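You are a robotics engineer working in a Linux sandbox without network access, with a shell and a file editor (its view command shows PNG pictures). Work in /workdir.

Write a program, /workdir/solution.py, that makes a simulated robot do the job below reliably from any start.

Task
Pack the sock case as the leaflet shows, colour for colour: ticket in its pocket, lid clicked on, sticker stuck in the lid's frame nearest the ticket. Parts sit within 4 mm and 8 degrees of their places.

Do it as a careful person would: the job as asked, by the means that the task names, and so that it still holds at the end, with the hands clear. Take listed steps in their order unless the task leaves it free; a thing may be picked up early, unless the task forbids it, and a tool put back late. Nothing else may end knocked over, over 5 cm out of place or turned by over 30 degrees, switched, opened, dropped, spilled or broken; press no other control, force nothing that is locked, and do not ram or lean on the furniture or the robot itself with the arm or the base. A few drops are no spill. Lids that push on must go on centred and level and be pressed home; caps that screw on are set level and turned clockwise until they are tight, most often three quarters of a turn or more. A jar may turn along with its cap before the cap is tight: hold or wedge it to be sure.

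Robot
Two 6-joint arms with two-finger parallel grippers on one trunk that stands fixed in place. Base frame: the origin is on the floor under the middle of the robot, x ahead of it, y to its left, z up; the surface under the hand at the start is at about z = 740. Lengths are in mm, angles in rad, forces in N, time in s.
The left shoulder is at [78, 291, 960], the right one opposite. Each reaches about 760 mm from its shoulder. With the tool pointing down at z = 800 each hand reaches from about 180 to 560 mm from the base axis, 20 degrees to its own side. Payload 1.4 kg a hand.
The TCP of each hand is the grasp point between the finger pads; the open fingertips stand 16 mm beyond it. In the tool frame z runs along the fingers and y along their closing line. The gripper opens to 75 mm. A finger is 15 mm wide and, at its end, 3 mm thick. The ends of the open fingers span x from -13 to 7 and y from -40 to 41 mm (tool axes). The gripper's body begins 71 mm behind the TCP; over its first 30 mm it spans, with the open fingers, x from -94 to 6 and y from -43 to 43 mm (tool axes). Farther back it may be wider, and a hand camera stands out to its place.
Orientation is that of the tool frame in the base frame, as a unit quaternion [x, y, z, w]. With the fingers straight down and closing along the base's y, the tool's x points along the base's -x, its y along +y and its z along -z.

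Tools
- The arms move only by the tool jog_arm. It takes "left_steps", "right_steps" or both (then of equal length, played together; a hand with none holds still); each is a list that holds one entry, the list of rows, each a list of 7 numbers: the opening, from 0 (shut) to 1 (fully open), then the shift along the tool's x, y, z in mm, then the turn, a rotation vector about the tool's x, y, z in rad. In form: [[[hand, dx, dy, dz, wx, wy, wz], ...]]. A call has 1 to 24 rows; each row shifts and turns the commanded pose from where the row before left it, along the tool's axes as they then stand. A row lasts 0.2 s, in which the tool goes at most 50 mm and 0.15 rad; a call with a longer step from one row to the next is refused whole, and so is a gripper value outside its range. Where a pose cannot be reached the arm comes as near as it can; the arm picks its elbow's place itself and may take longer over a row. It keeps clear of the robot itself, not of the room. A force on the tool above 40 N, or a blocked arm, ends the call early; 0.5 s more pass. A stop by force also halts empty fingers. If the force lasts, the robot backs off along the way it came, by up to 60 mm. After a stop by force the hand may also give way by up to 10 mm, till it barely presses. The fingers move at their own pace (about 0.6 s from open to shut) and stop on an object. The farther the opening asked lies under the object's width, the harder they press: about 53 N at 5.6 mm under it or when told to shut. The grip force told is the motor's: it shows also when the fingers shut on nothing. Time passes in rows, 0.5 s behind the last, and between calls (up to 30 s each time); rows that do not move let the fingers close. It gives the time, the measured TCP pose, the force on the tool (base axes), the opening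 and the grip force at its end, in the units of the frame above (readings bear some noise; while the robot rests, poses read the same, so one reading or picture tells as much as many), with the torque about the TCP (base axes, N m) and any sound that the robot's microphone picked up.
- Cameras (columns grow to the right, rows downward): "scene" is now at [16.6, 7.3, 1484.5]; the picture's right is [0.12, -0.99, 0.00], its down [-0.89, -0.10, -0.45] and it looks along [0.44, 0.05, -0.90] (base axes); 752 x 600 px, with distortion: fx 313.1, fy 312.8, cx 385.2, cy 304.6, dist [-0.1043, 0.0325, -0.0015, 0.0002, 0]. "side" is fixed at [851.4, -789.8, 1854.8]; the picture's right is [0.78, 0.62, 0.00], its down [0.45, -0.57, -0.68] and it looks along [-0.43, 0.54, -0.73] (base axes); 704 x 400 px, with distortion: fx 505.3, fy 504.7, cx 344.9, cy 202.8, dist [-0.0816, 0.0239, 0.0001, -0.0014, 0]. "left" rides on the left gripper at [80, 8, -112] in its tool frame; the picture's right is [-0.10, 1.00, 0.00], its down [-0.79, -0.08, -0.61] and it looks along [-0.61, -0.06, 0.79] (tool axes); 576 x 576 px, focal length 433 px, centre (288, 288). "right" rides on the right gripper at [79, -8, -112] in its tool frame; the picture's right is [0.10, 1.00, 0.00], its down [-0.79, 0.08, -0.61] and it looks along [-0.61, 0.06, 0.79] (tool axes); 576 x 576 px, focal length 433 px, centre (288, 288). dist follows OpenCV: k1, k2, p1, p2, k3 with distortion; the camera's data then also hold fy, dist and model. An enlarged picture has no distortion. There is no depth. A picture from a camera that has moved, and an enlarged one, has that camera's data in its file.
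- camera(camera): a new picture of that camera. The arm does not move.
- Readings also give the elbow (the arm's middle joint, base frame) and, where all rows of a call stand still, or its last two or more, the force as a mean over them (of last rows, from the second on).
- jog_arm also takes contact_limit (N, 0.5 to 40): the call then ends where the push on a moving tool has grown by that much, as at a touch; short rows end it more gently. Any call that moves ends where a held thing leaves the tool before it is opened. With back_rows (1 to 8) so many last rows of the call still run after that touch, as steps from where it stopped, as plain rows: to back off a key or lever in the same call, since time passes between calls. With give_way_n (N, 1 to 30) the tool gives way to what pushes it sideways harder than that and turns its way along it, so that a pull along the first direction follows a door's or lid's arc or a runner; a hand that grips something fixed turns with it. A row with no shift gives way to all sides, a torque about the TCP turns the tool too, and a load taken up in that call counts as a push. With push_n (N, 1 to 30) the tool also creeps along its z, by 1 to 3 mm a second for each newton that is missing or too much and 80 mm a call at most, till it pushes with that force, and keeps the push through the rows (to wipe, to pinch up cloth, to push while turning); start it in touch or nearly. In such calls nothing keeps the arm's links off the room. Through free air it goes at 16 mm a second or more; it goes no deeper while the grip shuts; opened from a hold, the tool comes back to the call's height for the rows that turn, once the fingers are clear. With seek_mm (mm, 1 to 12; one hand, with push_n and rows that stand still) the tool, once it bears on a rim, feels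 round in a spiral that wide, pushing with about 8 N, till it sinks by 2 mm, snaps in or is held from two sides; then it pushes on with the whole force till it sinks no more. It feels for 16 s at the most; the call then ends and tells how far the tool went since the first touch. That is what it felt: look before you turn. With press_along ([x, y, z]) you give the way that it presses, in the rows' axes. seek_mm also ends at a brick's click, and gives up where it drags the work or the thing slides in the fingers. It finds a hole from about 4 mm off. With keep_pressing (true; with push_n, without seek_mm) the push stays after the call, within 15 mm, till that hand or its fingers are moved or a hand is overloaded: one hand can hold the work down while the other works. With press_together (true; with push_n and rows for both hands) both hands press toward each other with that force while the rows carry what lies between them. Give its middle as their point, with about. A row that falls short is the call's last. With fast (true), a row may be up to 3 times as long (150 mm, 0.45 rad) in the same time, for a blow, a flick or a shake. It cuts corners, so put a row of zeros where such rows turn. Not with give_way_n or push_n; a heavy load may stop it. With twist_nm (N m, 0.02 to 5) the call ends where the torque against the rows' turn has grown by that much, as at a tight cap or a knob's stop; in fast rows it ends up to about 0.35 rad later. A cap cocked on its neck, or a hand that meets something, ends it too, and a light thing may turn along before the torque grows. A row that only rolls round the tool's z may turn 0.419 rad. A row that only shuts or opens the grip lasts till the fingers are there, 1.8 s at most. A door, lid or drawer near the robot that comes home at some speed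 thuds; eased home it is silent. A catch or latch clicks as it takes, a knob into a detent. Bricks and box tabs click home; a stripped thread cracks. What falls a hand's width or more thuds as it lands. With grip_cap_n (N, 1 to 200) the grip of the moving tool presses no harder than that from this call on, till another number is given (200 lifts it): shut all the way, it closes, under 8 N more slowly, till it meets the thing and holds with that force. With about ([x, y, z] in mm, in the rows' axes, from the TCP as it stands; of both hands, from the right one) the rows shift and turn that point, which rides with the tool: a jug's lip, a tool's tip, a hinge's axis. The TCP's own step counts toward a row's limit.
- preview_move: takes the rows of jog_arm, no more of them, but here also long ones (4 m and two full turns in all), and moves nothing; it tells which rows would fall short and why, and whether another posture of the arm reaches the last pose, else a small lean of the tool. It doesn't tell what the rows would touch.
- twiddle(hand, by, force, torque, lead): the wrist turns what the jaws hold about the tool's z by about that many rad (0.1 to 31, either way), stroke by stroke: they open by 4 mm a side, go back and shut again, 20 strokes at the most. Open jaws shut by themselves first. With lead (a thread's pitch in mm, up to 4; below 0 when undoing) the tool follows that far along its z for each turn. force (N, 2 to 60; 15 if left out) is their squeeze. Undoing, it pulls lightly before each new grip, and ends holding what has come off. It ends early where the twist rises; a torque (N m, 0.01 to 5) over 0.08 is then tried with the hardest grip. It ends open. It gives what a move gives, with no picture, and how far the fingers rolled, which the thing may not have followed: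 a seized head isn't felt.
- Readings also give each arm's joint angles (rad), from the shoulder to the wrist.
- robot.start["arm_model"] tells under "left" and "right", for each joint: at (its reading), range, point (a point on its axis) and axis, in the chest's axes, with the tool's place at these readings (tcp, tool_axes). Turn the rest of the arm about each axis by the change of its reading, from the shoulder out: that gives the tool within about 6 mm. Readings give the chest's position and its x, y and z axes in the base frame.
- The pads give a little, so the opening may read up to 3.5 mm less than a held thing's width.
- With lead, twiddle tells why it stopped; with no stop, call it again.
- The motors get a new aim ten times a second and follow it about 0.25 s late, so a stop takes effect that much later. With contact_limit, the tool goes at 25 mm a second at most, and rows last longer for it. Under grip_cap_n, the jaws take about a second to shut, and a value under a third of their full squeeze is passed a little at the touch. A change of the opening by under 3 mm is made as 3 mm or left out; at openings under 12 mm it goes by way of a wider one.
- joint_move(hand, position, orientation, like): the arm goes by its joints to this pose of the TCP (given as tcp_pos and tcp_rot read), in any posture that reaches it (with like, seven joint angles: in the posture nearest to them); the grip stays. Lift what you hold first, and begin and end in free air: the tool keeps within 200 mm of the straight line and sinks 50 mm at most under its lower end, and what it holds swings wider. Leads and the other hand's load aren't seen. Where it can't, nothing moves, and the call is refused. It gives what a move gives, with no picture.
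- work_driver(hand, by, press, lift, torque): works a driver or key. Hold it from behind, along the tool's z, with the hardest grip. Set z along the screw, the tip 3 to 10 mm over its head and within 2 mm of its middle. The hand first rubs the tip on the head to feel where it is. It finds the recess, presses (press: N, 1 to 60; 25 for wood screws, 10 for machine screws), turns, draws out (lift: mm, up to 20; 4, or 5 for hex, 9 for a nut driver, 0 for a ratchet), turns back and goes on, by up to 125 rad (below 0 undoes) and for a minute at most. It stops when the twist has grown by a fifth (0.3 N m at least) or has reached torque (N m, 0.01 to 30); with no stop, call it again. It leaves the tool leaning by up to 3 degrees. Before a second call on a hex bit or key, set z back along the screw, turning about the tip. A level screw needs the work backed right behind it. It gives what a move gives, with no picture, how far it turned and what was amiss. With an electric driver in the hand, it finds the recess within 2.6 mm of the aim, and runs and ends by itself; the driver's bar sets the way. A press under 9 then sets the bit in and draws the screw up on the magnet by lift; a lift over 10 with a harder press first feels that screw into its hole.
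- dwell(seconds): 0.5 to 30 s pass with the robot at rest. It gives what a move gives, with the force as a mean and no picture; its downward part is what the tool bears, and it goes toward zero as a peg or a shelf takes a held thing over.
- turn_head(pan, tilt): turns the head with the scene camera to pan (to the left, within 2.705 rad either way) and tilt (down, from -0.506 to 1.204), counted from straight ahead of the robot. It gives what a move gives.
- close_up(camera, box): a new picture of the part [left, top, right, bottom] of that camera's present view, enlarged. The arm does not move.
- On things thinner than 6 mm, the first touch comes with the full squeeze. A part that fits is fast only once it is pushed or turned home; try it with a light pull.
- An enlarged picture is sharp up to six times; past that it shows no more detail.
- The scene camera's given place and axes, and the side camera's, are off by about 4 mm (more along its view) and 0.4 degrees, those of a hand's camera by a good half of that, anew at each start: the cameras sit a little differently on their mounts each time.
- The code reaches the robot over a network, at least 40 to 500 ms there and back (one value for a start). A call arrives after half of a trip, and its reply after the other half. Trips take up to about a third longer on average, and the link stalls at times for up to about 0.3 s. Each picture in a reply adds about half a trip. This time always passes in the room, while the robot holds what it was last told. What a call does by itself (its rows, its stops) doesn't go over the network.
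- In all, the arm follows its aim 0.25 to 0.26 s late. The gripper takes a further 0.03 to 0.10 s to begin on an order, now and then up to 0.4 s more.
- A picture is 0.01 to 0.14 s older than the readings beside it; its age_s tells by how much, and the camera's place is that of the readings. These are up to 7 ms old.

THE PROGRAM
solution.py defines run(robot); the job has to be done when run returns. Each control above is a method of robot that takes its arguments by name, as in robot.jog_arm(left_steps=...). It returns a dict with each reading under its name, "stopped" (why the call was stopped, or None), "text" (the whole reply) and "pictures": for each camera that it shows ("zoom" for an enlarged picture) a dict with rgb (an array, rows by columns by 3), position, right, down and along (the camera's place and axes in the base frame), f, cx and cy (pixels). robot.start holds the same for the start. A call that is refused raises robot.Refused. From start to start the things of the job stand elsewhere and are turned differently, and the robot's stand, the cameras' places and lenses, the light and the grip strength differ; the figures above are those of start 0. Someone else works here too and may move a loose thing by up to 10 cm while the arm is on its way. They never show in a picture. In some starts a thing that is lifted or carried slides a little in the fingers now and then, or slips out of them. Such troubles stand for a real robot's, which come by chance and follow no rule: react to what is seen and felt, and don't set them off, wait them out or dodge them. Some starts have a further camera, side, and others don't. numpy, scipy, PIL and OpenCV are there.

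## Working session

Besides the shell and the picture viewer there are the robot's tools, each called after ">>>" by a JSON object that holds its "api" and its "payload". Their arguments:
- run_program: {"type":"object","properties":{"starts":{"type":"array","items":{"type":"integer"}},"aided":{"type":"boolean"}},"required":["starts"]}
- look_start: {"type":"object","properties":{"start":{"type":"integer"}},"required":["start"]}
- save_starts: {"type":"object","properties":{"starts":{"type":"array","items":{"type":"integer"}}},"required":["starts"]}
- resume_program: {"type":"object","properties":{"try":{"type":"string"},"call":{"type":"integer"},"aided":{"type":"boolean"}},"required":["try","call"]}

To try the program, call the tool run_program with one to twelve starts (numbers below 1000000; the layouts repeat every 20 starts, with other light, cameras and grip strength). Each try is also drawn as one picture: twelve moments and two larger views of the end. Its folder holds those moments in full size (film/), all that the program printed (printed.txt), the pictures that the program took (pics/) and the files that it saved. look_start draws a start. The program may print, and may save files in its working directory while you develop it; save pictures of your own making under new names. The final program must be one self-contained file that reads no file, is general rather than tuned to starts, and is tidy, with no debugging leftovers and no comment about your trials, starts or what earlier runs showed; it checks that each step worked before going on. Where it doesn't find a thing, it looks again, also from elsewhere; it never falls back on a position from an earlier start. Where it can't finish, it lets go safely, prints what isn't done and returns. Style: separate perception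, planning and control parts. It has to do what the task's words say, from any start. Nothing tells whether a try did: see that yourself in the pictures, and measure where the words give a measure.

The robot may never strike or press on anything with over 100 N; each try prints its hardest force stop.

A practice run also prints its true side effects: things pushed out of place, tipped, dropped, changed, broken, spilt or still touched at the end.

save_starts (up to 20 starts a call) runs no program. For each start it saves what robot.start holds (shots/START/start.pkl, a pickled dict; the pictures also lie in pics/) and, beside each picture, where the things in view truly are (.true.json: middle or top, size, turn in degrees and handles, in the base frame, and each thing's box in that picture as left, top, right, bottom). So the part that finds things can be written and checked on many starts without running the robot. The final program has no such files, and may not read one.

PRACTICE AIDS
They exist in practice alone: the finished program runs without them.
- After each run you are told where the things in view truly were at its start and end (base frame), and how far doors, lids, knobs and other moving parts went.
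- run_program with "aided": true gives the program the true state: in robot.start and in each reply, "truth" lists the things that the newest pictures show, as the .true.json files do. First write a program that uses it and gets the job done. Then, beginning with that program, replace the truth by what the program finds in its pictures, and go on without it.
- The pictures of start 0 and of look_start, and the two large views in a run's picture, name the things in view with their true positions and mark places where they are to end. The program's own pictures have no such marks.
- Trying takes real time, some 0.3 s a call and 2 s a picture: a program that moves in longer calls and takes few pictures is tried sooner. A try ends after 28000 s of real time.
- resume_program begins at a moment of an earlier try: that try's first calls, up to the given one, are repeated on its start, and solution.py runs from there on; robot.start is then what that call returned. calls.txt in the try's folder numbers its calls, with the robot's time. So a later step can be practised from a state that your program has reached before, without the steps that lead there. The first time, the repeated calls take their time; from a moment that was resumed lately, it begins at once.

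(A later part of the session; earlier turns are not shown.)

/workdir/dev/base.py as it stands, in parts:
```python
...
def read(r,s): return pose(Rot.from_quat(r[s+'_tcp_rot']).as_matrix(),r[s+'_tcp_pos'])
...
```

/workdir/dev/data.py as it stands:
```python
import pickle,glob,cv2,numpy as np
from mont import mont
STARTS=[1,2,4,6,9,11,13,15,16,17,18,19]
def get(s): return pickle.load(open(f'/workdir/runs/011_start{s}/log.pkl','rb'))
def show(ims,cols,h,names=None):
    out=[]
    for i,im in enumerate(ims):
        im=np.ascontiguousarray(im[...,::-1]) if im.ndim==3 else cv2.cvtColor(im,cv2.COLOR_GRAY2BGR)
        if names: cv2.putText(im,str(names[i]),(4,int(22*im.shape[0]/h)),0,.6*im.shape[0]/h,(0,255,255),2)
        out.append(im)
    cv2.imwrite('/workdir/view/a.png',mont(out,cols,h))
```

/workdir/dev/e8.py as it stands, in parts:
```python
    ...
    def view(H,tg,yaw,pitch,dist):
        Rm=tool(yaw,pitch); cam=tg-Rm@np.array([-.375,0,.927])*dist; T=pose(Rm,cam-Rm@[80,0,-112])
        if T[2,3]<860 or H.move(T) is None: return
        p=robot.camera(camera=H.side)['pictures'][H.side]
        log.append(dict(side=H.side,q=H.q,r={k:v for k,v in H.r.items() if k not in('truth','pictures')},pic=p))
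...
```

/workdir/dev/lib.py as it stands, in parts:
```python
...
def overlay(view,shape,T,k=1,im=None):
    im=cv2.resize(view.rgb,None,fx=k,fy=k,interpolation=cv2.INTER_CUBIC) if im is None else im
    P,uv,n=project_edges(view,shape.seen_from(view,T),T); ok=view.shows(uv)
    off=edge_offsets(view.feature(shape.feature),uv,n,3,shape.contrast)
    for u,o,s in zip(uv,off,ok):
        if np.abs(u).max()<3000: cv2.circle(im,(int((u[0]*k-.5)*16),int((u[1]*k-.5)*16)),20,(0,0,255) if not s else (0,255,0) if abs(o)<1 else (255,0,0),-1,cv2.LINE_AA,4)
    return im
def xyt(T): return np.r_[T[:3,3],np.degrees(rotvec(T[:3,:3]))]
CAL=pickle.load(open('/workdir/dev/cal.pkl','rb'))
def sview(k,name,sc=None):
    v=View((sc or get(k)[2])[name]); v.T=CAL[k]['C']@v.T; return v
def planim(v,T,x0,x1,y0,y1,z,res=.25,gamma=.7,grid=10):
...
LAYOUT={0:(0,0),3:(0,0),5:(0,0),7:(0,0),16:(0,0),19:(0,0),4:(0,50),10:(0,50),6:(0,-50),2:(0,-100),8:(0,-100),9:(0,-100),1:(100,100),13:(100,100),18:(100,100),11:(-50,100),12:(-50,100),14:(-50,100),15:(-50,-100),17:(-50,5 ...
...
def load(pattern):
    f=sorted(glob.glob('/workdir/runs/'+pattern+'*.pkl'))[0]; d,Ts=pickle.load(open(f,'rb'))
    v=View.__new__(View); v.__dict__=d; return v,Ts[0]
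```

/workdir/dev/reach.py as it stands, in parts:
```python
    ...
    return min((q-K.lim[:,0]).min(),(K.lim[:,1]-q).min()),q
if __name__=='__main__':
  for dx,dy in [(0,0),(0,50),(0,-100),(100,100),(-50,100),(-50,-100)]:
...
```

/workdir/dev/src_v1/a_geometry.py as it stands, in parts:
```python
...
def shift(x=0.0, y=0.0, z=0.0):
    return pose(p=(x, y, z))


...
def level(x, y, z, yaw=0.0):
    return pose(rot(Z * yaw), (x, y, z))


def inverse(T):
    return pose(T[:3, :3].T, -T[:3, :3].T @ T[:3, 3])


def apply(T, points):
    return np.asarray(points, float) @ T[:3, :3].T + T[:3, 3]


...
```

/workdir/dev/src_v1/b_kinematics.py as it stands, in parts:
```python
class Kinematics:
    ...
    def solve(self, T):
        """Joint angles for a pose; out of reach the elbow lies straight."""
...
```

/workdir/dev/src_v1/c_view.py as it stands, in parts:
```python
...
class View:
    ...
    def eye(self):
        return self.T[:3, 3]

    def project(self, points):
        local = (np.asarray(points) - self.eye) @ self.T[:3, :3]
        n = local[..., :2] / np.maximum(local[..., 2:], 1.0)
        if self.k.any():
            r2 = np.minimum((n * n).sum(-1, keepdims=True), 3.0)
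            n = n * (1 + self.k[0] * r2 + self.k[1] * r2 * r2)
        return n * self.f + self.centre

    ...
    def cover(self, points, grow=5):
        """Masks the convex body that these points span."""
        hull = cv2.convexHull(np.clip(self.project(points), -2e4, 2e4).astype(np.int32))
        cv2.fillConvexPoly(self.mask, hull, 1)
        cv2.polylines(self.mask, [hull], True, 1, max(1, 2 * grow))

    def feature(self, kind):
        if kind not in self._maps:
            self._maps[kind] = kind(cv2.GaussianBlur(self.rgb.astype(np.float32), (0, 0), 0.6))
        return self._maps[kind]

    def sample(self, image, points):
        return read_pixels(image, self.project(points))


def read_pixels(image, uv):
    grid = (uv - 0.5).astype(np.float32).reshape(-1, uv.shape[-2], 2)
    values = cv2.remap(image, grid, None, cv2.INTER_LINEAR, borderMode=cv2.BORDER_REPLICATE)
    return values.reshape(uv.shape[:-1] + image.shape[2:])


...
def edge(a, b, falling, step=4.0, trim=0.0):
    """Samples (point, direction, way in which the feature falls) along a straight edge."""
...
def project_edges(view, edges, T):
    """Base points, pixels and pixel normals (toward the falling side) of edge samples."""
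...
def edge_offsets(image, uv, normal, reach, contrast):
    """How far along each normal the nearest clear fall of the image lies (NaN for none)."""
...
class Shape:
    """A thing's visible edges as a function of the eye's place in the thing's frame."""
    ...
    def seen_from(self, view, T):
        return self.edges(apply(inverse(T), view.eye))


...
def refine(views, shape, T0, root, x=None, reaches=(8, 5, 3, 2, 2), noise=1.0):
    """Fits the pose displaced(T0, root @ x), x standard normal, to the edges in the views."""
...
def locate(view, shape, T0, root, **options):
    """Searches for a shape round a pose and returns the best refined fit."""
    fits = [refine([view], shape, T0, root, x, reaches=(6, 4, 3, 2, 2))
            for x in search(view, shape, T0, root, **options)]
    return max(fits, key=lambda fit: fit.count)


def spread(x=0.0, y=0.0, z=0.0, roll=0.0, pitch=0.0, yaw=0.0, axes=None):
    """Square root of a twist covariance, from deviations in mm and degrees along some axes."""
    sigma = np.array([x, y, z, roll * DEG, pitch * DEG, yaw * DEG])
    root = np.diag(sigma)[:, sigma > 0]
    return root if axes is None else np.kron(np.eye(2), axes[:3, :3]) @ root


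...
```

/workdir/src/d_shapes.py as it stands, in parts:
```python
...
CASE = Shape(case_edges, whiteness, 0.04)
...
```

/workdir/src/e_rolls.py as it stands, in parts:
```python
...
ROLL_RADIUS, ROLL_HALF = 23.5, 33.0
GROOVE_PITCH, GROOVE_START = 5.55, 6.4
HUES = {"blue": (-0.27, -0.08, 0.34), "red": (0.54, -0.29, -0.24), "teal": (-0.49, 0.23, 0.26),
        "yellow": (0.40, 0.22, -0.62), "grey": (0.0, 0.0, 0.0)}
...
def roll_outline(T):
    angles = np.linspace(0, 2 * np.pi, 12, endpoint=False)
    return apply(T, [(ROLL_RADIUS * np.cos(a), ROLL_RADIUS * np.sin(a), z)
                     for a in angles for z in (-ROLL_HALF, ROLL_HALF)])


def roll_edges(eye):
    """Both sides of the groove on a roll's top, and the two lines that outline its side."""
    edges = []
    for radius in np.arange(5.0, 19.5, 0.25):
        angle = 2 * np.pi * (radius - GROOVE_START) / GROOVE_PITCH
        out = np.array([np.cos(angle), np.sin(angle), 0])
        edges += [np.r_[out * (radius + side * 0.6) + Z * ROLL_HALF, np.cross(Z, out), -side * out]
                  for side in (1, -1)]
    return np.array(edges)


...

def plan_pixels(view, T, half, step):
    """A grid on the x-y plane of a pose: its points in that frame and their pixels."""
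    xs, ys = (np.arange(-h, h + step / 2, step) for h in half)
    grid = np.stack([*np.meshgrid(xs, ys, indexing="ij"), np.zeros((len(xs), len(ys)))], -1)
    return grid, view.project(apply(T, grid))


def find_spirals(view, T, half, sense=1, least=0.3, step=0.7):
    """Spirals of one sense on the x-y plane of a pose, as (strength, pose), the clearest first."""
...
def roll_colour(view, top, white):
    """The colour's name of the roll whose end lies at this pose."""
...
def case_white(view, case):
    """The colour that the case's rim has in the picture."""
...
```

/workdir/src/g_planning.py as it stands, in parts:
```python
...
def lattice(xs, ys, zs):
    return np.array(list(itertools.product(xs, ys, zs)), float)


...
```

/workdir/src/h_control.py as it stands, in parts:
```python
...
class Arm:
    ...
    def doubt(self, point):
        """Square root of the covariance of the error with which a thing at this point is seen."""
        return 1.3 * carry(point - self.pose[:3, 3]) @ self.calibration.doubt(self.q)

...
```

View /workdir/view/a.png

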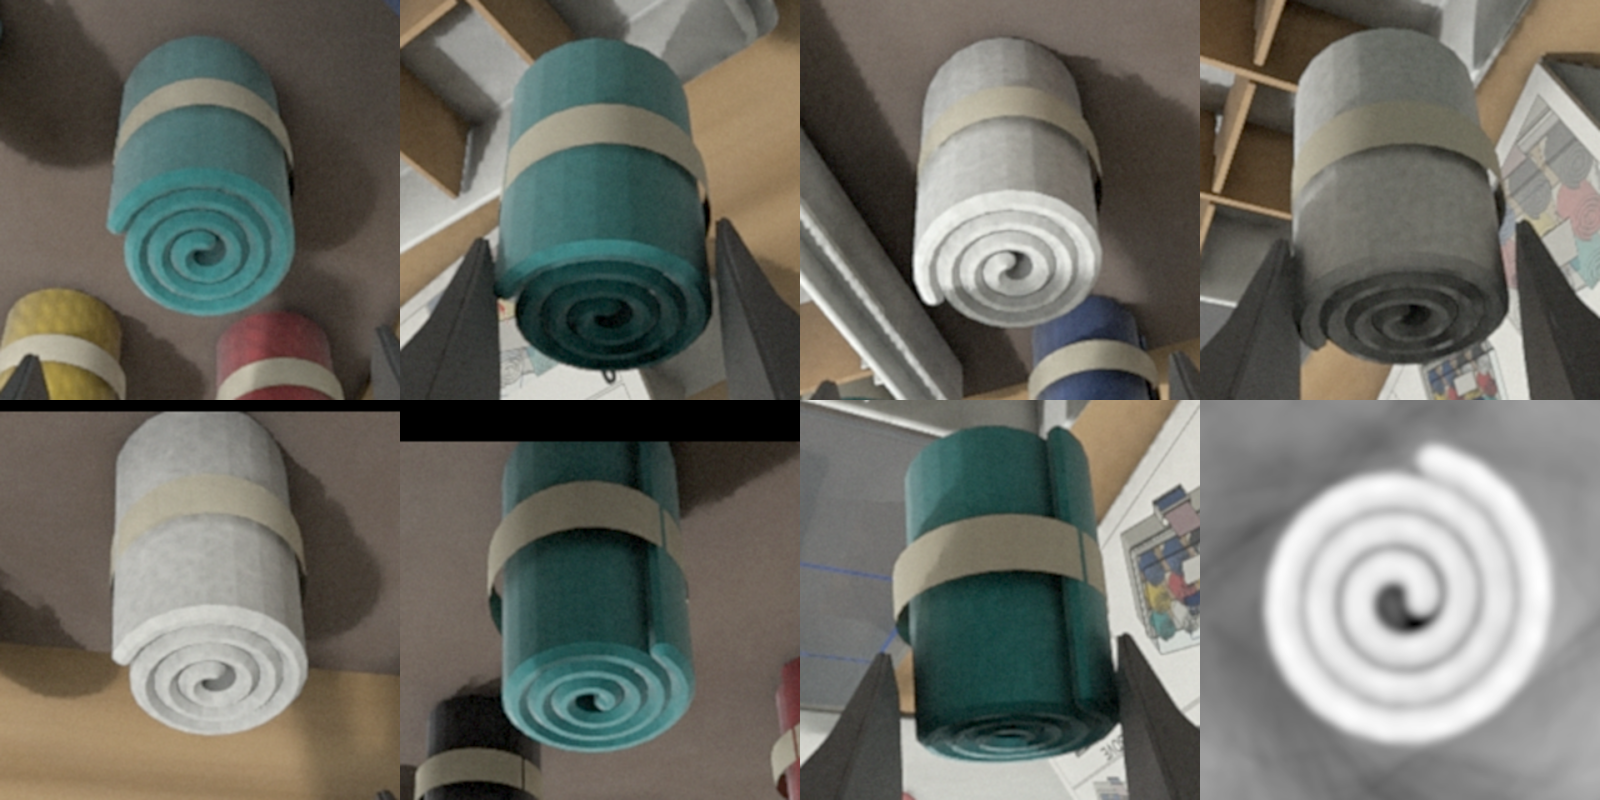

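```bash
cd /workdir/dev && cat > r5.py <<'E'
from lib import *
BAND=np.array([0.10,0.06,-0.16])-0.42
SH={'teal':np.array(HUES['teal'])-0.85,'white':np.zeros(3)-0.26}
def feat(c):
    w=BAND-SH[c]; w=w-0.7*w.mean(); w/=np.linalg.norm(w)
    return lambda rgb: np.log(rgb+8)@w.astype(np.float32)
def arc(radius,z,angles,falling):
    out=np.c_[np.cos(angles),np.sin(angles),0*angles]
    return np.c_[out*np.reshape(radius,(-1,1))+Z*z,np.cross(Z,out),np.broadcast_to(falling(out),out.shape)]
def model(c,R=24.,h=7.,zb=0.,dr=0.,top=32.5,parts='btf'):
    def edges(eye):
        a0=np.arctan2(eye[1],eye[0]); half=np.arccos(min(R/np.hypot(*eye[:2]),1))
        near=a0+np.linspace(-.8,.8,25)*half; far=a0+np.pi+np.linspace(-1,1,25)*(np.pi-half)*.8
        rr=lambda a: 22.25+dr+5.55*(((a-1.38)%(2*np.pi))+1.38-2*np.pi)/(2*np.pi)
        E=[]
        if 'b' in parts: E+=[arc(R,zb+s*h,near,lambda o:s*Z) for s in (1,-1)]
        if 't' in parts: E+=[arc(rr(far),top,far,lambda o:-o)]
        if 'f' in parts: E+=[arc(rr(near),-top,near,lambda o:-o)]
        return np.vstack(E)
    return Shape(edges,FE[c],0.04)
FE={c:feat(c) for c in SH}
D=[('d054','teal'),('d055','teal'),('d057','teal'),('d060','white'),('d061','white'),('d063','white'),('d066','white'),('d067','white'),('d072','teal'),('d073','teal')]
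if __name__=='__main__':
  ims=[]
  for n,c in D:
    v,T=load('019*/'+n); sh=model(c,h=6.5)
    f=locate(v,sh,T,spread(5,5,3,1,1,15),draws=3000); print(n,round(f.share,2),np.round((f.T-T)[:3,3],1),np.round(xyt(inverse(T)@f.T)[3:],1),f.doubt())
    im=overlay(v,sh,f.T,2); p=(2*v.project(T[:3,3])).astype(int); ims.append(np.pad(im,((240,240),(240,240),(0,0)))[p[1]:p[1]+480,p[0]:p[0]+480])
  show(ims,5,320)
E
python3 r5.py
```

```text
d054 0.91 [-1.4  0.4 -9.4] [-0.4 -1.5  0.2] [0.23 0.13 0.44]
d055 0.86 [ 5.4 -2.7 -4.2] [-0.9 -0.3 -0.5] [0.18 0.15 0.22]
d057 0.6 [ 4.5 -1.5 -4.5] [-0.2 -0.5  0.2] [0.35 0.23 0.27]
d060 0.63 [ 2.3  1.5 -7.2] [-1.4 -1.5 -0.1] [0.29 0.18 0.46]
d061 0.42 [-0.5 -1.3  0.4] [-1.2 -1.5  1.8] [0.29 0.42 0.58]
d063 0.33 [-0.7 -8.8 -5.8] [ 0.1 -0.2 -0.4] [0.39 0.42 0.52]
d066 0.66 [-0.5  2.  -6.5] [-0.6 -1.3  0. ] [0.3  0.15 0.33]
d067 0.48 [ 2.1 -3.2 -3.3] [-1.  -0.9  0.5] [0.22 0.36 0.3 ]
d072 0.9 [-1.2 -4.6 -8.2] [0.6 0.8 0.1] [0.19 0.36 0.35]
d073 0.87 [ 3.4 -6.3 -3.8] [ 0.4  0.7 -0.2] [0.19 0.28 0.2 ]
```

View /workdir/view/a.png

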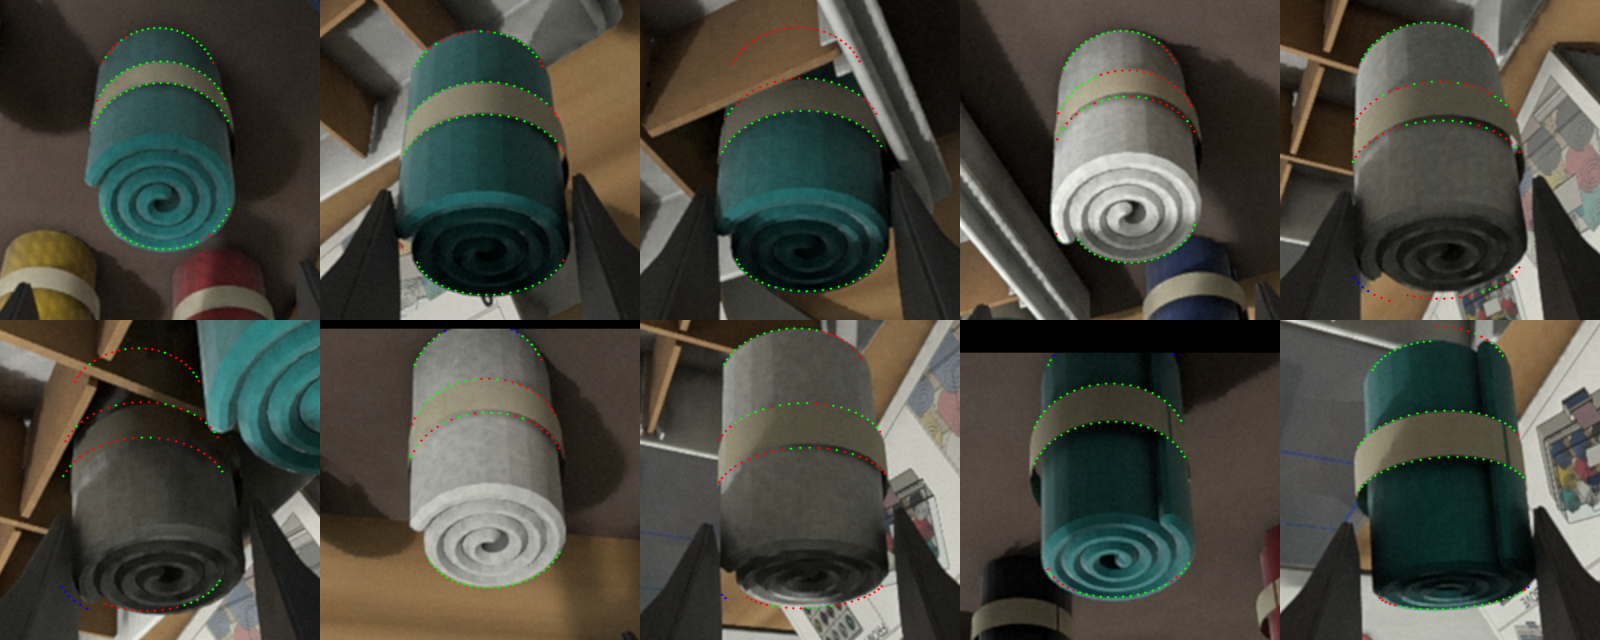

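```bash
cd /workdir/dev && python3 -c "
import json;print([ (t['name'],t['size']) for t in json.load(open('../shots/0/pics/000_scene.true.json'))['things'] if 'roll' in t['name']][:3])" 2>/dev/null || head -c 600 ../shots/0/pics/000_scene.true.json; cat > r6.py <<'E'
from lib import *
import r5
from r5 import *
items=[]; shades={}
for k in STARTS:
    s,d,sc,log=get(k); v=sview(k,'rolls',sc); case=CAL[k]['case']; W=case_white(sview(k,'case',sc),case)
    for a,T in find_spirals(v,level(430,250,815),(300,350),least=.55):
        c=roll_colour(v,T,W); items.append((v,T@shift(z=-33),c))
        grid,uv=plan_pixels(v,T,(12,12),1.); shades.setdefault(c,[]).append(np.log((np.percentile(read_pixels(v.rgb,uv).reshape(-1,3),65,axis=0)+8)/(W+8)))
for c in shades: r5.SH[c]=np.median(shades[c],0); r5.FE[c]=feat(c); print(c,r5.SH[c])
p=dict(R=24.,h=6.5,zb=0.,dr=0.,top=32.5)
names=list(p)
for it in range(4):
    A=np.zeros((5,5)); b=np.zeros(5); shares={}
    for v,T,c in items:
        if c in('white','black') and it<3: continue
        sh=model(c,**p); f=refine([v],sh,T,spread(.5,.5,0,0,0,1),reaches=(3,2,2)); shares.setdefault(c,[]).append(f.share)
        if c in('white','black'): continue
        P,uv,n=project_edges(v,sh.seen_from(v,f.T),f.T); r=edge_offsets(v.feature(sh.feature),uv,n,3,.06); ok=np.abs(r)<1.5
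        J=np.stack([((project_edges(v,model(c,**{**p,m:p[m]+.1}).seen_from(v,f.T),f.T)[1]-uv)*n).sum(1)*10 for m in names]+[((v.project(P+.1*a)-uv)*n).sum(1)*10 for a in (X,Y)],1)[ok]
        H=J.T@J+np.diag([0,0,0,0,0,30,30]); g=J.T@r[ok]; K=H[:5,5:]@np.linalg.inv(H[5:,5:])
        A+=H[:5,:5]-K@H[5:,:5]; b+=g[:5]-K@g[5:]
    d=np.linalg.solve(A,b); p={m:round(p[m]+e,2) for m,e in zip(names,d)}; print(p,np.sqrt(np.diag(np.linalg.inv(A)))*.5,{c:round(np.mean(s),2) for c,s in shares.items()})
E
python3 r6.py 2>&1 | sed 's/np.float64//g'
```

```text
[('teal rolled face cloth', [47.0, 47.0, 66.0]), ('white rolled face cloth', [47.0, 47.0, 66.0]), ('white rolled face cloth', [47.0, 47.0, 66.0])]
teal [-1.43 -0.7  -0.68]
blue [-1.46 -1.27 -0.84]
black [-1.45 -1.45 -1.39]
red [-0.62 -1.45 -1.39]
yellow [-0.38 -0.56 -1.4 ]
white [-0.27 -0.28 -0.28]
{'R': (23.58), 'h': (6.47), 'zb': (-0.25), 'dr': (0.22), 'top': (32.49)} [0.02 0.01 0.04 0.03 0.05] {'teal': (0.61), 'blue': (0.68), 'red': (0.6), 'yellow': (0.41)}
{'R': (23.45), 'h': (6.47), 'zb': (-0.37), 'dr': (0.55), 'top': (32.65)} [0.02 0.01 0.04 0.03 0.05] {'teal': (0.7), 'blue': (0.7), 'red': (0.64), 'yellow': (0.62)}
{'R': (23.46), 'h': (6.47), 'zb': (-0.46), 'dr': (0.92), 'top': (32.39)} [0.02 0.01 0.04 0.02 0.05] {'teal': (0.74), 'blue': (0.67), 'red': (0.68), 'yellow': (0.79)}
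{'R': (23.5), 'h': (6.47), 'zb': (-0.49), 'dr': (1.16), 'top': (32.11)} [0.02 0.01 0.04 0.02 0.05] {'teal': (0.75), 'blue': (0.65), 'black': (0.58), 'red': (0.69), 'yellow': (0.88), 'white': (0.3)}
```

```bash
cd /workdir/dev && cat > r7.py <<'E'
from lib import *
import r5
from r5 import *
r5.SH['teal']=np.array([-1.43,-.7,-.68]); r5.FE['teal']=feat('teal')
def divs(eye):
    E=[]
    for x in (29,-29):
        for s in (1,-1): E.append(edge((x+s,-110,45.5),(x+s,110,45.5),X*s,4))
    for y in (58,0,-58):
        for s in (1,-1): E.append(edge((-80,y+s,45.5),(80,y+s,45.5),Y*s,4))
    return np.vstack(E)
G=Shape(divs,brightness,.05)
for held,cs,down,c,cell in (('d055','d056','d057','teal',(58,87)),('d061','d062','d063','white',(58,29)),('d067','d068','d069','white',(58,-29))):
    _,case=load('019*/'+cs)
    for n in (held,down):
        v,T=load('019*/'+n); v.cover(roll_outline(T))
        f=locate(v,CASE,case,spread(2,2,3,.3,.3,.3),draws=2000); g=locate(v,G,case,spread(2,2,3,.3,.3,.3),draws=2000)
        print(n,'case',xyt(inverse(case)@f.T),round(f.share,2),f.count,'grid',xyt(inverse(case)@g.T)[:3],round(g.share,2))
        v,T=load('019*/'+n)
        for parts in ('b','btf'):
            r=locate(v,model(c,R=23.5,h=6.5,zb=0,dr=0,top=32.3,parts=parts),T,spread(4,4,4,.7,.7,5),draws=2000); print('     ',parts,(r.T-T)[:3,3],round(r.share,2),r.doubt(),'in cell',xyt(inverse(f.T)@r.T)[:3]-(*cell,37))
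E
python3 r7.py
```

```text
d055 case [-0.05  0.05  0.09  0.06 -0.01  0.02] 0.97 78 grid [-0.13  0.51 -1.15] 0.63
      b [ 3.32 -1.45 -1.57] 0.9 [0.99 0.71 1.7 ] in cell [ 1.92 -5.68 78.19]
      btf [ 4.42 -2.06 -3.31] 0.83 [0.17 0.15 0.22] in cell [ 3.02 -6.3  76.44]
d057 case [-1.59 -0.73 -2.68  0.03  0.04  0.19] 0.98 48 grid [-1.52 -0.59 -3.9 ] 0.57
      b [ 1.92 -0.44 -1.37] 0.68 [1.16 0.54 1.76] in cell [ 4.16  1.17 -0.49]
      btf [ 3.34 -0.98 -3.53] 0.61 [0.29 0.18 0.25] in cell [ 5.58  0.62 -2.64]
d061 case [-0.11 -0.02  0.03 -0.   -0.02 -0.03] 0.73 41 grid [-0.32 -0.09 -1.11] 0.54
      b [-0.53  0.39  2.53] 0.5 [0.6  1.38 1.79] in cell [-0.86  4.31 76.89]
      btf [-1.29 -0.71  1.31] 0.39 [0.27 0.38 0.49] in cell [-1.62  3.22 75.66]
d063 case [-0.77  0.58 -2.7  -0.08  0.01  0.12] 0.66 37 grid [-0.8  -0.08 -4.92] 0.61
      b [-0.41  1.09  2.01] 0.44 [0.8  1.35 1.8 ] in cell [0.82 0.23 2.96]
      btf [-0.66 -8.1  -5.6 ] 0.32 [0.32 0.34 0.41] in cell [ 0.54 -8.92 -4.7 ]
d067 case [-0.03  0.11  0.03 -0.02  0.04  0.04] 0.84 42 grid [ 0.22 -0.37 -1.65] 0.55
      b [ 0.58 -0.12 -0.29] 0.48 [0.83 1.52 1.51] in cell [-0.32 -1.58 73.9 ]
      btf [ 1.96 -2.65 -3.07] 0.51 [0.19 0.34 0.29] in cell [ 1.04 -4.12 71.12]
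d069 case [-2.81 -0.71  0.1  -0.18  0.08  0.17] 0.51 25 grid [-1.38 -1.69 -2.04] 0.55
      b [14.29  9.3   1.83] 0.34 [0.82 1.89 1.86] in cell [14.85 10.12  2.67]
      btf [13.32 11.89  4.42] 0.28 [0.31 0.59 0.53] in cell [13.9  12.72  5.26]
```

```bash
cd /workdir/dev && cat > r8.py <<'E'
from lib import *
import r5
from r5 import arc
SH=dict(teal=(-1.43,-.7,-.68),blue=(-1.46,-1.27,-.84),black=(-1.45,-1.45,-1.39),red=(-.62,-1.45,-1.39),yellow=(-.38,-.56,-1.4),white=(-.27,-.28,-.28))
for c in SH: r5.SH[c]=np.array(SH[c]); r5.FE[c]=r5.feat(c)
f=sorted(glob.glob('/workdir/runs/019*/d*case.pkl'))[-1]; v,case=load('019*/'+f.split('/')[-1][:4]); print(v.eye)
ims=[planim(v,case,20,100,-70,125,70,res=.125,gamma=.8)]
im=v.rgb.copy()
for cell,tr in (((58,87),(63,89.5)),((58,29),(60,23.5)),((58,-29),(60,-34.5))):
    for z in (67,69,70):
        a,T=find_spirals(v,case@shift(*cell,z),(8,8),step=.7)[0]; print(z,round(a,2),xyt(inverse(case)@T)[[0,1,5]],tr)
show(ims,1,640)
E
python3 r8.py
```

```text
[  13.59    8.08 1486.28]
67 0.72 [ 62.9   87.7  138.31] (63, 89.5)
69 0.69 [ 61.5   87.7  140.76] (63, 89.5)
70 0.7 [ 60.8   87.   139.16] (63, 89.5)
67 0.77 [ 60.1  22.  150. ] (60, 23.5)
69 0.76 [ 58.7   22.   152.09] (60, 23.5)
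70 0.76 [ 58.    22.   153.09] (60, 23.5)
67 0.74 [ 59.4  -36.    82.49] (60, -34.5)
69 0.72 [ 58.   -36.    84.26] (60, -34.5)
70 0.72 [ 57.3 -35.3  88.8] (60, -34.5)
```

View /workdir/view/a.png

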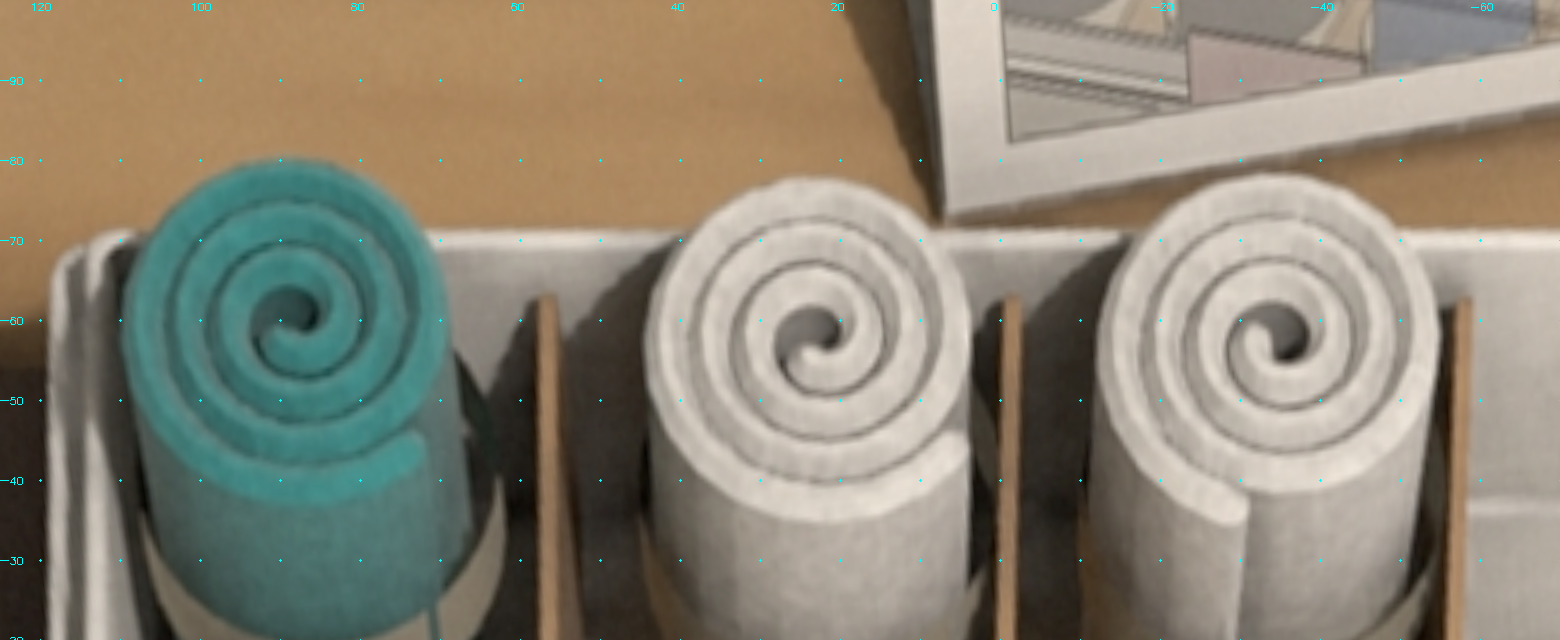

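```bash
cd /workdir && python3 - <<'E'
s=open('src/e_rolls.py').read()
a=s.index('def roll_edges'); b=s.index('def plan_pixels')
s=s[:a]+'''def ring_edges(radius, z, angles, outward, upward):
    out = np.c_[np.cos(angles), np.sin(angles), 0 * angles]
    return np.c_[out * np.reshape(radius, (-1, 1)) + Z * z, np.cross(Z, out), outward * out + upward * Z]


def cloth_radius(angles):
    return ROLL_RADIUS + 0.3 - GROOVE_PITCH * ((FLAP_ANGLE - angles) % (2 * np.pi)) / (2 * np.pi)


def roll_edges(eye, band=True):
    """The far rim of a roll's upper end, and on its near side the band and the lower end."""
    toward = np.arctan2(eye[1], eye[0])
    half = np.arccos(min(ROLL_RADIUS / np.hypot(eye[0], eye[1]), 1))
    lean = np.arctan2(np.hypot(eye[0], eye[1]), eye[2] - ROLL_HALF)
    inset, drop = (0, BEVEL[1]) if lean < np.arctan2(*BEVEL) else (BEVEL[0], 0)
    near = toward + np.linspace(-0.8, 0.8, 25) * half
    far = toward + np.pi + np.linspace(-1, 1, 31) * (np.pi - half)
    side = np.abs(np.sin(far - toward)) ** 4
    edges = [ring_edges(cloth_radius(far) - inset * (1 - side), 0, far, 1, 0)]
    edges[0][:, 2] = ROLL_HALF - drop * (1 - side) - BEVEL[1] * side
    if band:
        edges += [ring_edges(ROLL_RADIUS, up * BAND_HALF, near, 0, -up) for up in (1, -1)]
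        edges.append(ring_edges(cloth_radius(near) - inset, drop - ROLL_HALF, near, 1, 0))
    return np.vstack(edges)


def roll_shape(view, T, whole=True):
    """A roll's shape, told from all else by the colour that the picture has at its place."""
    toward = apply(inverse(T), view.eye) * (1, 1, 0)
    side = lattice((-4, 0, 4), (-4, 0, 4), (16, 19, 22)) + 20 * toward / np.linalg.norm(toward)
    top = lattice(range(-12, 13, 3), range(-12, 13, 3), (ROLL_HALF,))
    cloth = np.median(np.log(view.sample(view.rgb, apply(T, side if whole else top)) + 8.0), axis=0)

    def likeness(rgb):
        off = np.log(rgb + 8) - cloth.astype(np.float32)
        return -np.sqrt(((off - LIGHT * off.mean(-1, keepdims=True)) ** 2).sum(-1) + 0.001)

    return Shape(lambda eye: roll_edges(eye, whole), likeness, 0.04)


LIGHT = 0.8


'''+s[b:]
s=s.replace("GROOVE_PITCH, GROOVE_START = 5.55, 6.4\n","GROOVE_PITCH, GROOVE_START, GROOVE_TOP = 5.55, 6.4, 30.0\nFLAP_ANGLE, BEVEL, BAND_HALF = 1.38, (1.3, 2.5), 6.5\n")
open('src/e_rolls.py','w').write(s)
E
cd dev && cat > r9.py <<'E'
from lib import *
import lib
rows=[]
for k in STARTS:
    s,d,sc,log=get(k); v=sview(k,'rolls',sc); case=CAL[k]['case']; o=np.array([457+LAYOUT[k][0],-10.5+LAYOUT[k][1]])
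    for a,T in find_spirals(v,level(430,250,812),(300,350),least=.5):
        tr=[t for t in s['truth'] if 'roll' in t['name'] and np.hypot(*(T[:2,3]-t['centre'][:2]))<20]
        if not tr: continue
        T=T@shift(z=-30); r=[(inverse(case)@T)[:2,3]-(tr[0]['centre'][:2]-o)]
        for whole in (False,True):
            f=refine([v],roll_shape(v,T,whole),T,spread(2,2,0,0,0,3),reaches=(4,3,2,2)); r+=[(inverse(case)@f.T)[:2,3]-(tr[0]['centre'][:2]-o),[f.share]]
        rows.append((k,tr[0]['name'].split()[0],np.concatenate(r))); v._maps={brightness:v._maps[brightness]}
for k in STARTS:
    A=np.array([r[2] for r in rows if r[0]==k]); print(k,np.median(A,0),A.std(0))
for c in sorted({r[1] for r in rows}):
    A=np.array([r[2] for r in rows if r[1]==c]); print(c,np.median(A,0),A.std(0))
f=sorted(glob.glob('/workdir/runs/019*/d*case.pkl'))[-1]; v,case=load('019*/'+f.split('/')[-1][:4])
for cell,tr in (((58,87),(63,89.5)),((58,29),(60,23.5)),((58,-29),(60,-34.5))):
    a,T=find_spirals(v,case@shift(*cell,67),(8,8))[0]; T=T@shift(z=-30)
    f=refine([v],roll_shape(v,T,False),T,spread(2,2,0,0,0,3),reaches=(6,4,3,2,2)); print(xyt(inverse(case)@f.T)[:2],f.share,tr)
for n in 'd054 d055 d057 d060 d061 d063 d066 d067 d072 d073'.split():
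    v,T=load('019*/'+n); f=locate(v,roll_shape(v,T),T,spread(5,5,4,.7,.7,10),draws=3000); print(n,round(f.share,2),np.round((f.T-T)[:3,3],1),np.round(xyt(inverse(T)@f.T)[3:],1))
E
python3 r9.py
```

```text
1 [ 0.62 -1.42 -0.87 -2.16  0.95 -1.09 -1.97  0.75] [0.55 0.46 0.72 0.72 0.08 0.51 0.41 0.15]
2 [ 0.21 -1.68 -1.07 -0.68  0.97 -1.08 -1.53  0.71] [0.56 0.27 0.56 0.65 0.06 0.49 0.33 0.13]
4 [ 0.31 -1.56 -0.85 -1.79  0.98 -0.79 -1.85  0.77] [0.61 0.33 0.88 0.68 0.09 0.46 0.39 0.16]
6 [ 0.32 -1.74 -0.55 -1.07  0.97 -0.36 -1.81  0.65] [0.55 0.28 0.75 0.82 0.09 0.63 0.43 0.11]
9 [ 0.24 -1.47 -1.03 -0.95  0.94 -0.86 -1.41  0.71] [0.53 0.21 0.58 0.58 0.04 0.53 0.34 0.11]
11 [ 0.58 -1.22 -1.2  -1.59  0.94 -0.79 -1.79  0.83] [0.99 0.5  1.18 0.99 0.12 1.47 0.56 0.2 ]
13 [ 0.7  -1.52 -1.38 -1.99  0.97 -1.11 -2.28  0.82] [0.65 0.37 0.79 0.76 0.08 0.49 0.59 0.14]
15 [ 0.13 -1.7  -0.69 -1.06  0.94 -0.73 -1.53  0.73] [0.5  0.29 0.71 1.03 0.04 0.4  0.58 0.13]
16 [ 0.48 -1.61 -1.   -1.15  0.97 -0.73 -1.9   0.7 ] [0.6  0.33 0.34 0.85 0.09 0.37 0.31 0.12]
17 [ 0.34 -1.44 -0.73 -1.95  0.94 -0.78 -1.86  0.76] [0.7  0.61 0.83 0.61 0.1  1.14 0.34 0.2 ]
18 [ 0.6  -1.35 -1.31 -1.82  0.94 -0.96 -1.92  0.85] [0.49 0.4  0.94 0.55 0.1  0.47 0.47 0.12]
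19 [ 0.55 -1.71 -0.94 -1.06  1.   -0.81 -1.8   0.77] [0.55 0.37 0.61 0.67 0.07 0.41 0.29 0.12]
black [ 1.37 -1.44 -1.74 -0.87  0.94 -0.56 -1.33  0.73] [0.79 0.48 0.69 0.68 0.1  1.11 0.36 0.09]
blue [ 1.17 -0.82 -2.04 -1.95  0.97 -1.45 -1.69  0.91] [0. 0. 0. 0. 0. 0. 0. 0.]
red [ 0.87 -1.32 -1.37 -2.13  0.9  -0.84 -1.89  0.93] [0.3  0.52 0.45 1.01 0.07 0.32 0.49 0.13]
teal [ 0.29 -1.55 -0.47 -1.39  0.98 -0.35 -1.72  0.75] [0.33 0.32 0.47 0.7  0.08 0.72 0.45 0.16]
white [-0.11 -1.62 -0.96 -1.85  1.   -1.11 -2.01  0.55] [0.19 0.32 0.35 0.47 0.06 0.33 0.41 0.07]
yellow [ 0.18 -1.71 -0.53 -1.18  0.94 -0.92 -1.92  0.79] [0.29 0.34 0.95 0.86 0.09 0.38 0.32 0.08]
[60.77 88.27] 0.967741935483871 (63, 89.5)
[59.25 22.25] 0.7419354838709677 (60, 23.5)
[ 58.59 -35.44] 0.7419354838709677 (60, -34.5)
d054 0.85 [-4.8 -0.2 -3.4] [ 0.2 -0.9  0. ]
d055 0.76 [ 3.1 -1.3 -1.5] [-0.5 -0.4 -0.5]
d057 0.55 [ 2.6 -0.7 -2.3] [-0.1 -0.  -0.1]
d060 0.47 [-0.2  2.  -4. ] [-0.9 -1.1  0.1]
d061 0.38 [ 0.2 -2.3 -1.8] [-1.7 -0.4  0.2]
d063 0.34 [ 1.  -2.  -1.6] [-0.1 -0.1 -0.5]
d066 0.46 [-1.3  0.8 -5.3] [-0.2 -0.2 -0.2]
d067 0.31 [ 0.8 -1.5 -1.9] [-0.3 -0.6  0.1]
d072 0.75 [-3.2 -0.5 -3.4] [0.2 0.5 0. ]
d073 0.75 [ 2.8 -5.1 -3.4] [ 0.7  0.4 -0.3]
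```

```bash
cd /workdir && python3 - <<'E'
s=open('src/e_rolls.py').read()
s=s.replace('''        off = np.log(rgb + 8) - cloth.astype(np.float32)
        return -np.sqrt(((off - LIGHT * off.mean(-1, keepdims=True)) ** 2).sum(-1) + 0.001)
''','''        off = np.log(rgb + 8) - cloth.astype(np.float32)
        light = off.mean(-1)
        hue = cv2.GaussianBlur(off - light[..., None], (0, 0), BLUR)
        return -np.linalg.norm(hue, axis=-1) - LIGHT * np.abs(light)
''').replace("LIGHT = 0.8","LIGHT, BLUR = 0.2, 0.7").replace("5.55, 6.4, 30.0","5.55, 6.4, 30.5")
open('src/e_rolls.py','w').write(s)
E
cd dev && cat > r10.py <<'E'
import lib
from lib import *
for lib.LIGHT,lib.BLUR in ((.2,.7),(.1,.7),(.35,.7),(.1,1.2)):
  print(lib.LIGHT,lib.BLUR); ims=[]
  for n in 'd054 d055 d060 d061 d066 d067 d072 d073'.split():
    v,T=load('019*/'+n); sh=roll_shape(v,T); f=locate(v,sh,T,spread(5,5,4,.7,.7,10),draws=3000); print(' ',round(f.share,2),np.round((f.T-T)[:3,3],1),end='')
    if n in('d060','d061','d066','d067'):
        im=overlay(v,sh,f.T,2); p=(2*v.project(T[:3,3])).astype(int); c=lambda im:np.pad(im,((240,240),(240,240),(0,0)))[p[1]:p[1]+480,p[0]:p[0]+480]
        F=cv2.resize(np.clip(255+v.feature(sh.feature)*500,0,255).astype(np.uint8),None,fx=2,fy=2); ims+=[c(im),c(np.dstack([F]*3))]
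  print()
  if (lib.LIGHT,lib.BLUR)==(.1,.7): show(ims,4,330)
E
python3 r10.py
```

```text
0.2 0.7
  0.86 [-4.7 -0.1 -3.8]  0.72 [ 3.4 -1.5 -2.1]  0.52 [-0.6  2.4 -3.2]  0.43 [ 0.5 -2.3 -1.9]  0.59 [-1.8  0.8 -4.9]  0.38 [ 1.  -1.8 -2.2]  0.78 [-1.8 -2.9 -6.5]  0.72 [ 3.  -5.4 -3.5]
0.1 0.7
  0.84 [-4.6 -0.1 -3.8]  0.76 [ 3.6 -1.6 -2.3]  0.55 [-1.   2.5 -2.7]  0.41 [ 1.5 -3.2 -2.9]  0.57 [-2.   0.8 -4.8]  0.38 [ 1.1 -1.9 -2.3]  0.75 [-1.9 -2.6 -6.2]  0.75 [ 2.8 -5.1 -3.4]
0.35 0.7
  0.82 [-4.9 -0.  -3.5]  0.68 [ 3.3 -1.6 -1.9]  0.53 [-0.5  2.3 -3.3]  0.42 [ 0.3 -2.  -1.5]  0.58 [-1.5  0.8 -5.1]  0.42 [ 0.9 -1.7 -2.1]  0.83 [-1.7 -3.  -6.7]  0.67 [ 3.2 -5.8 -3.7]
0.1 1.2
  0.83 [-4.5 -0.1 -3.9]  0.76 [ 3.5 -1.6 -2.2]  0.47 [-0.9  2.4 -2.9]  0.27 [ 0.6 -2.4 -2.3]  0.52 [-1.9  0.8 -4.9]  0.34 [ 1.  -1.8 -2.2]  0.77 [-1.8 -2.8 -6.3]  0.73 [ 3.  -5.3 -3.5]
```

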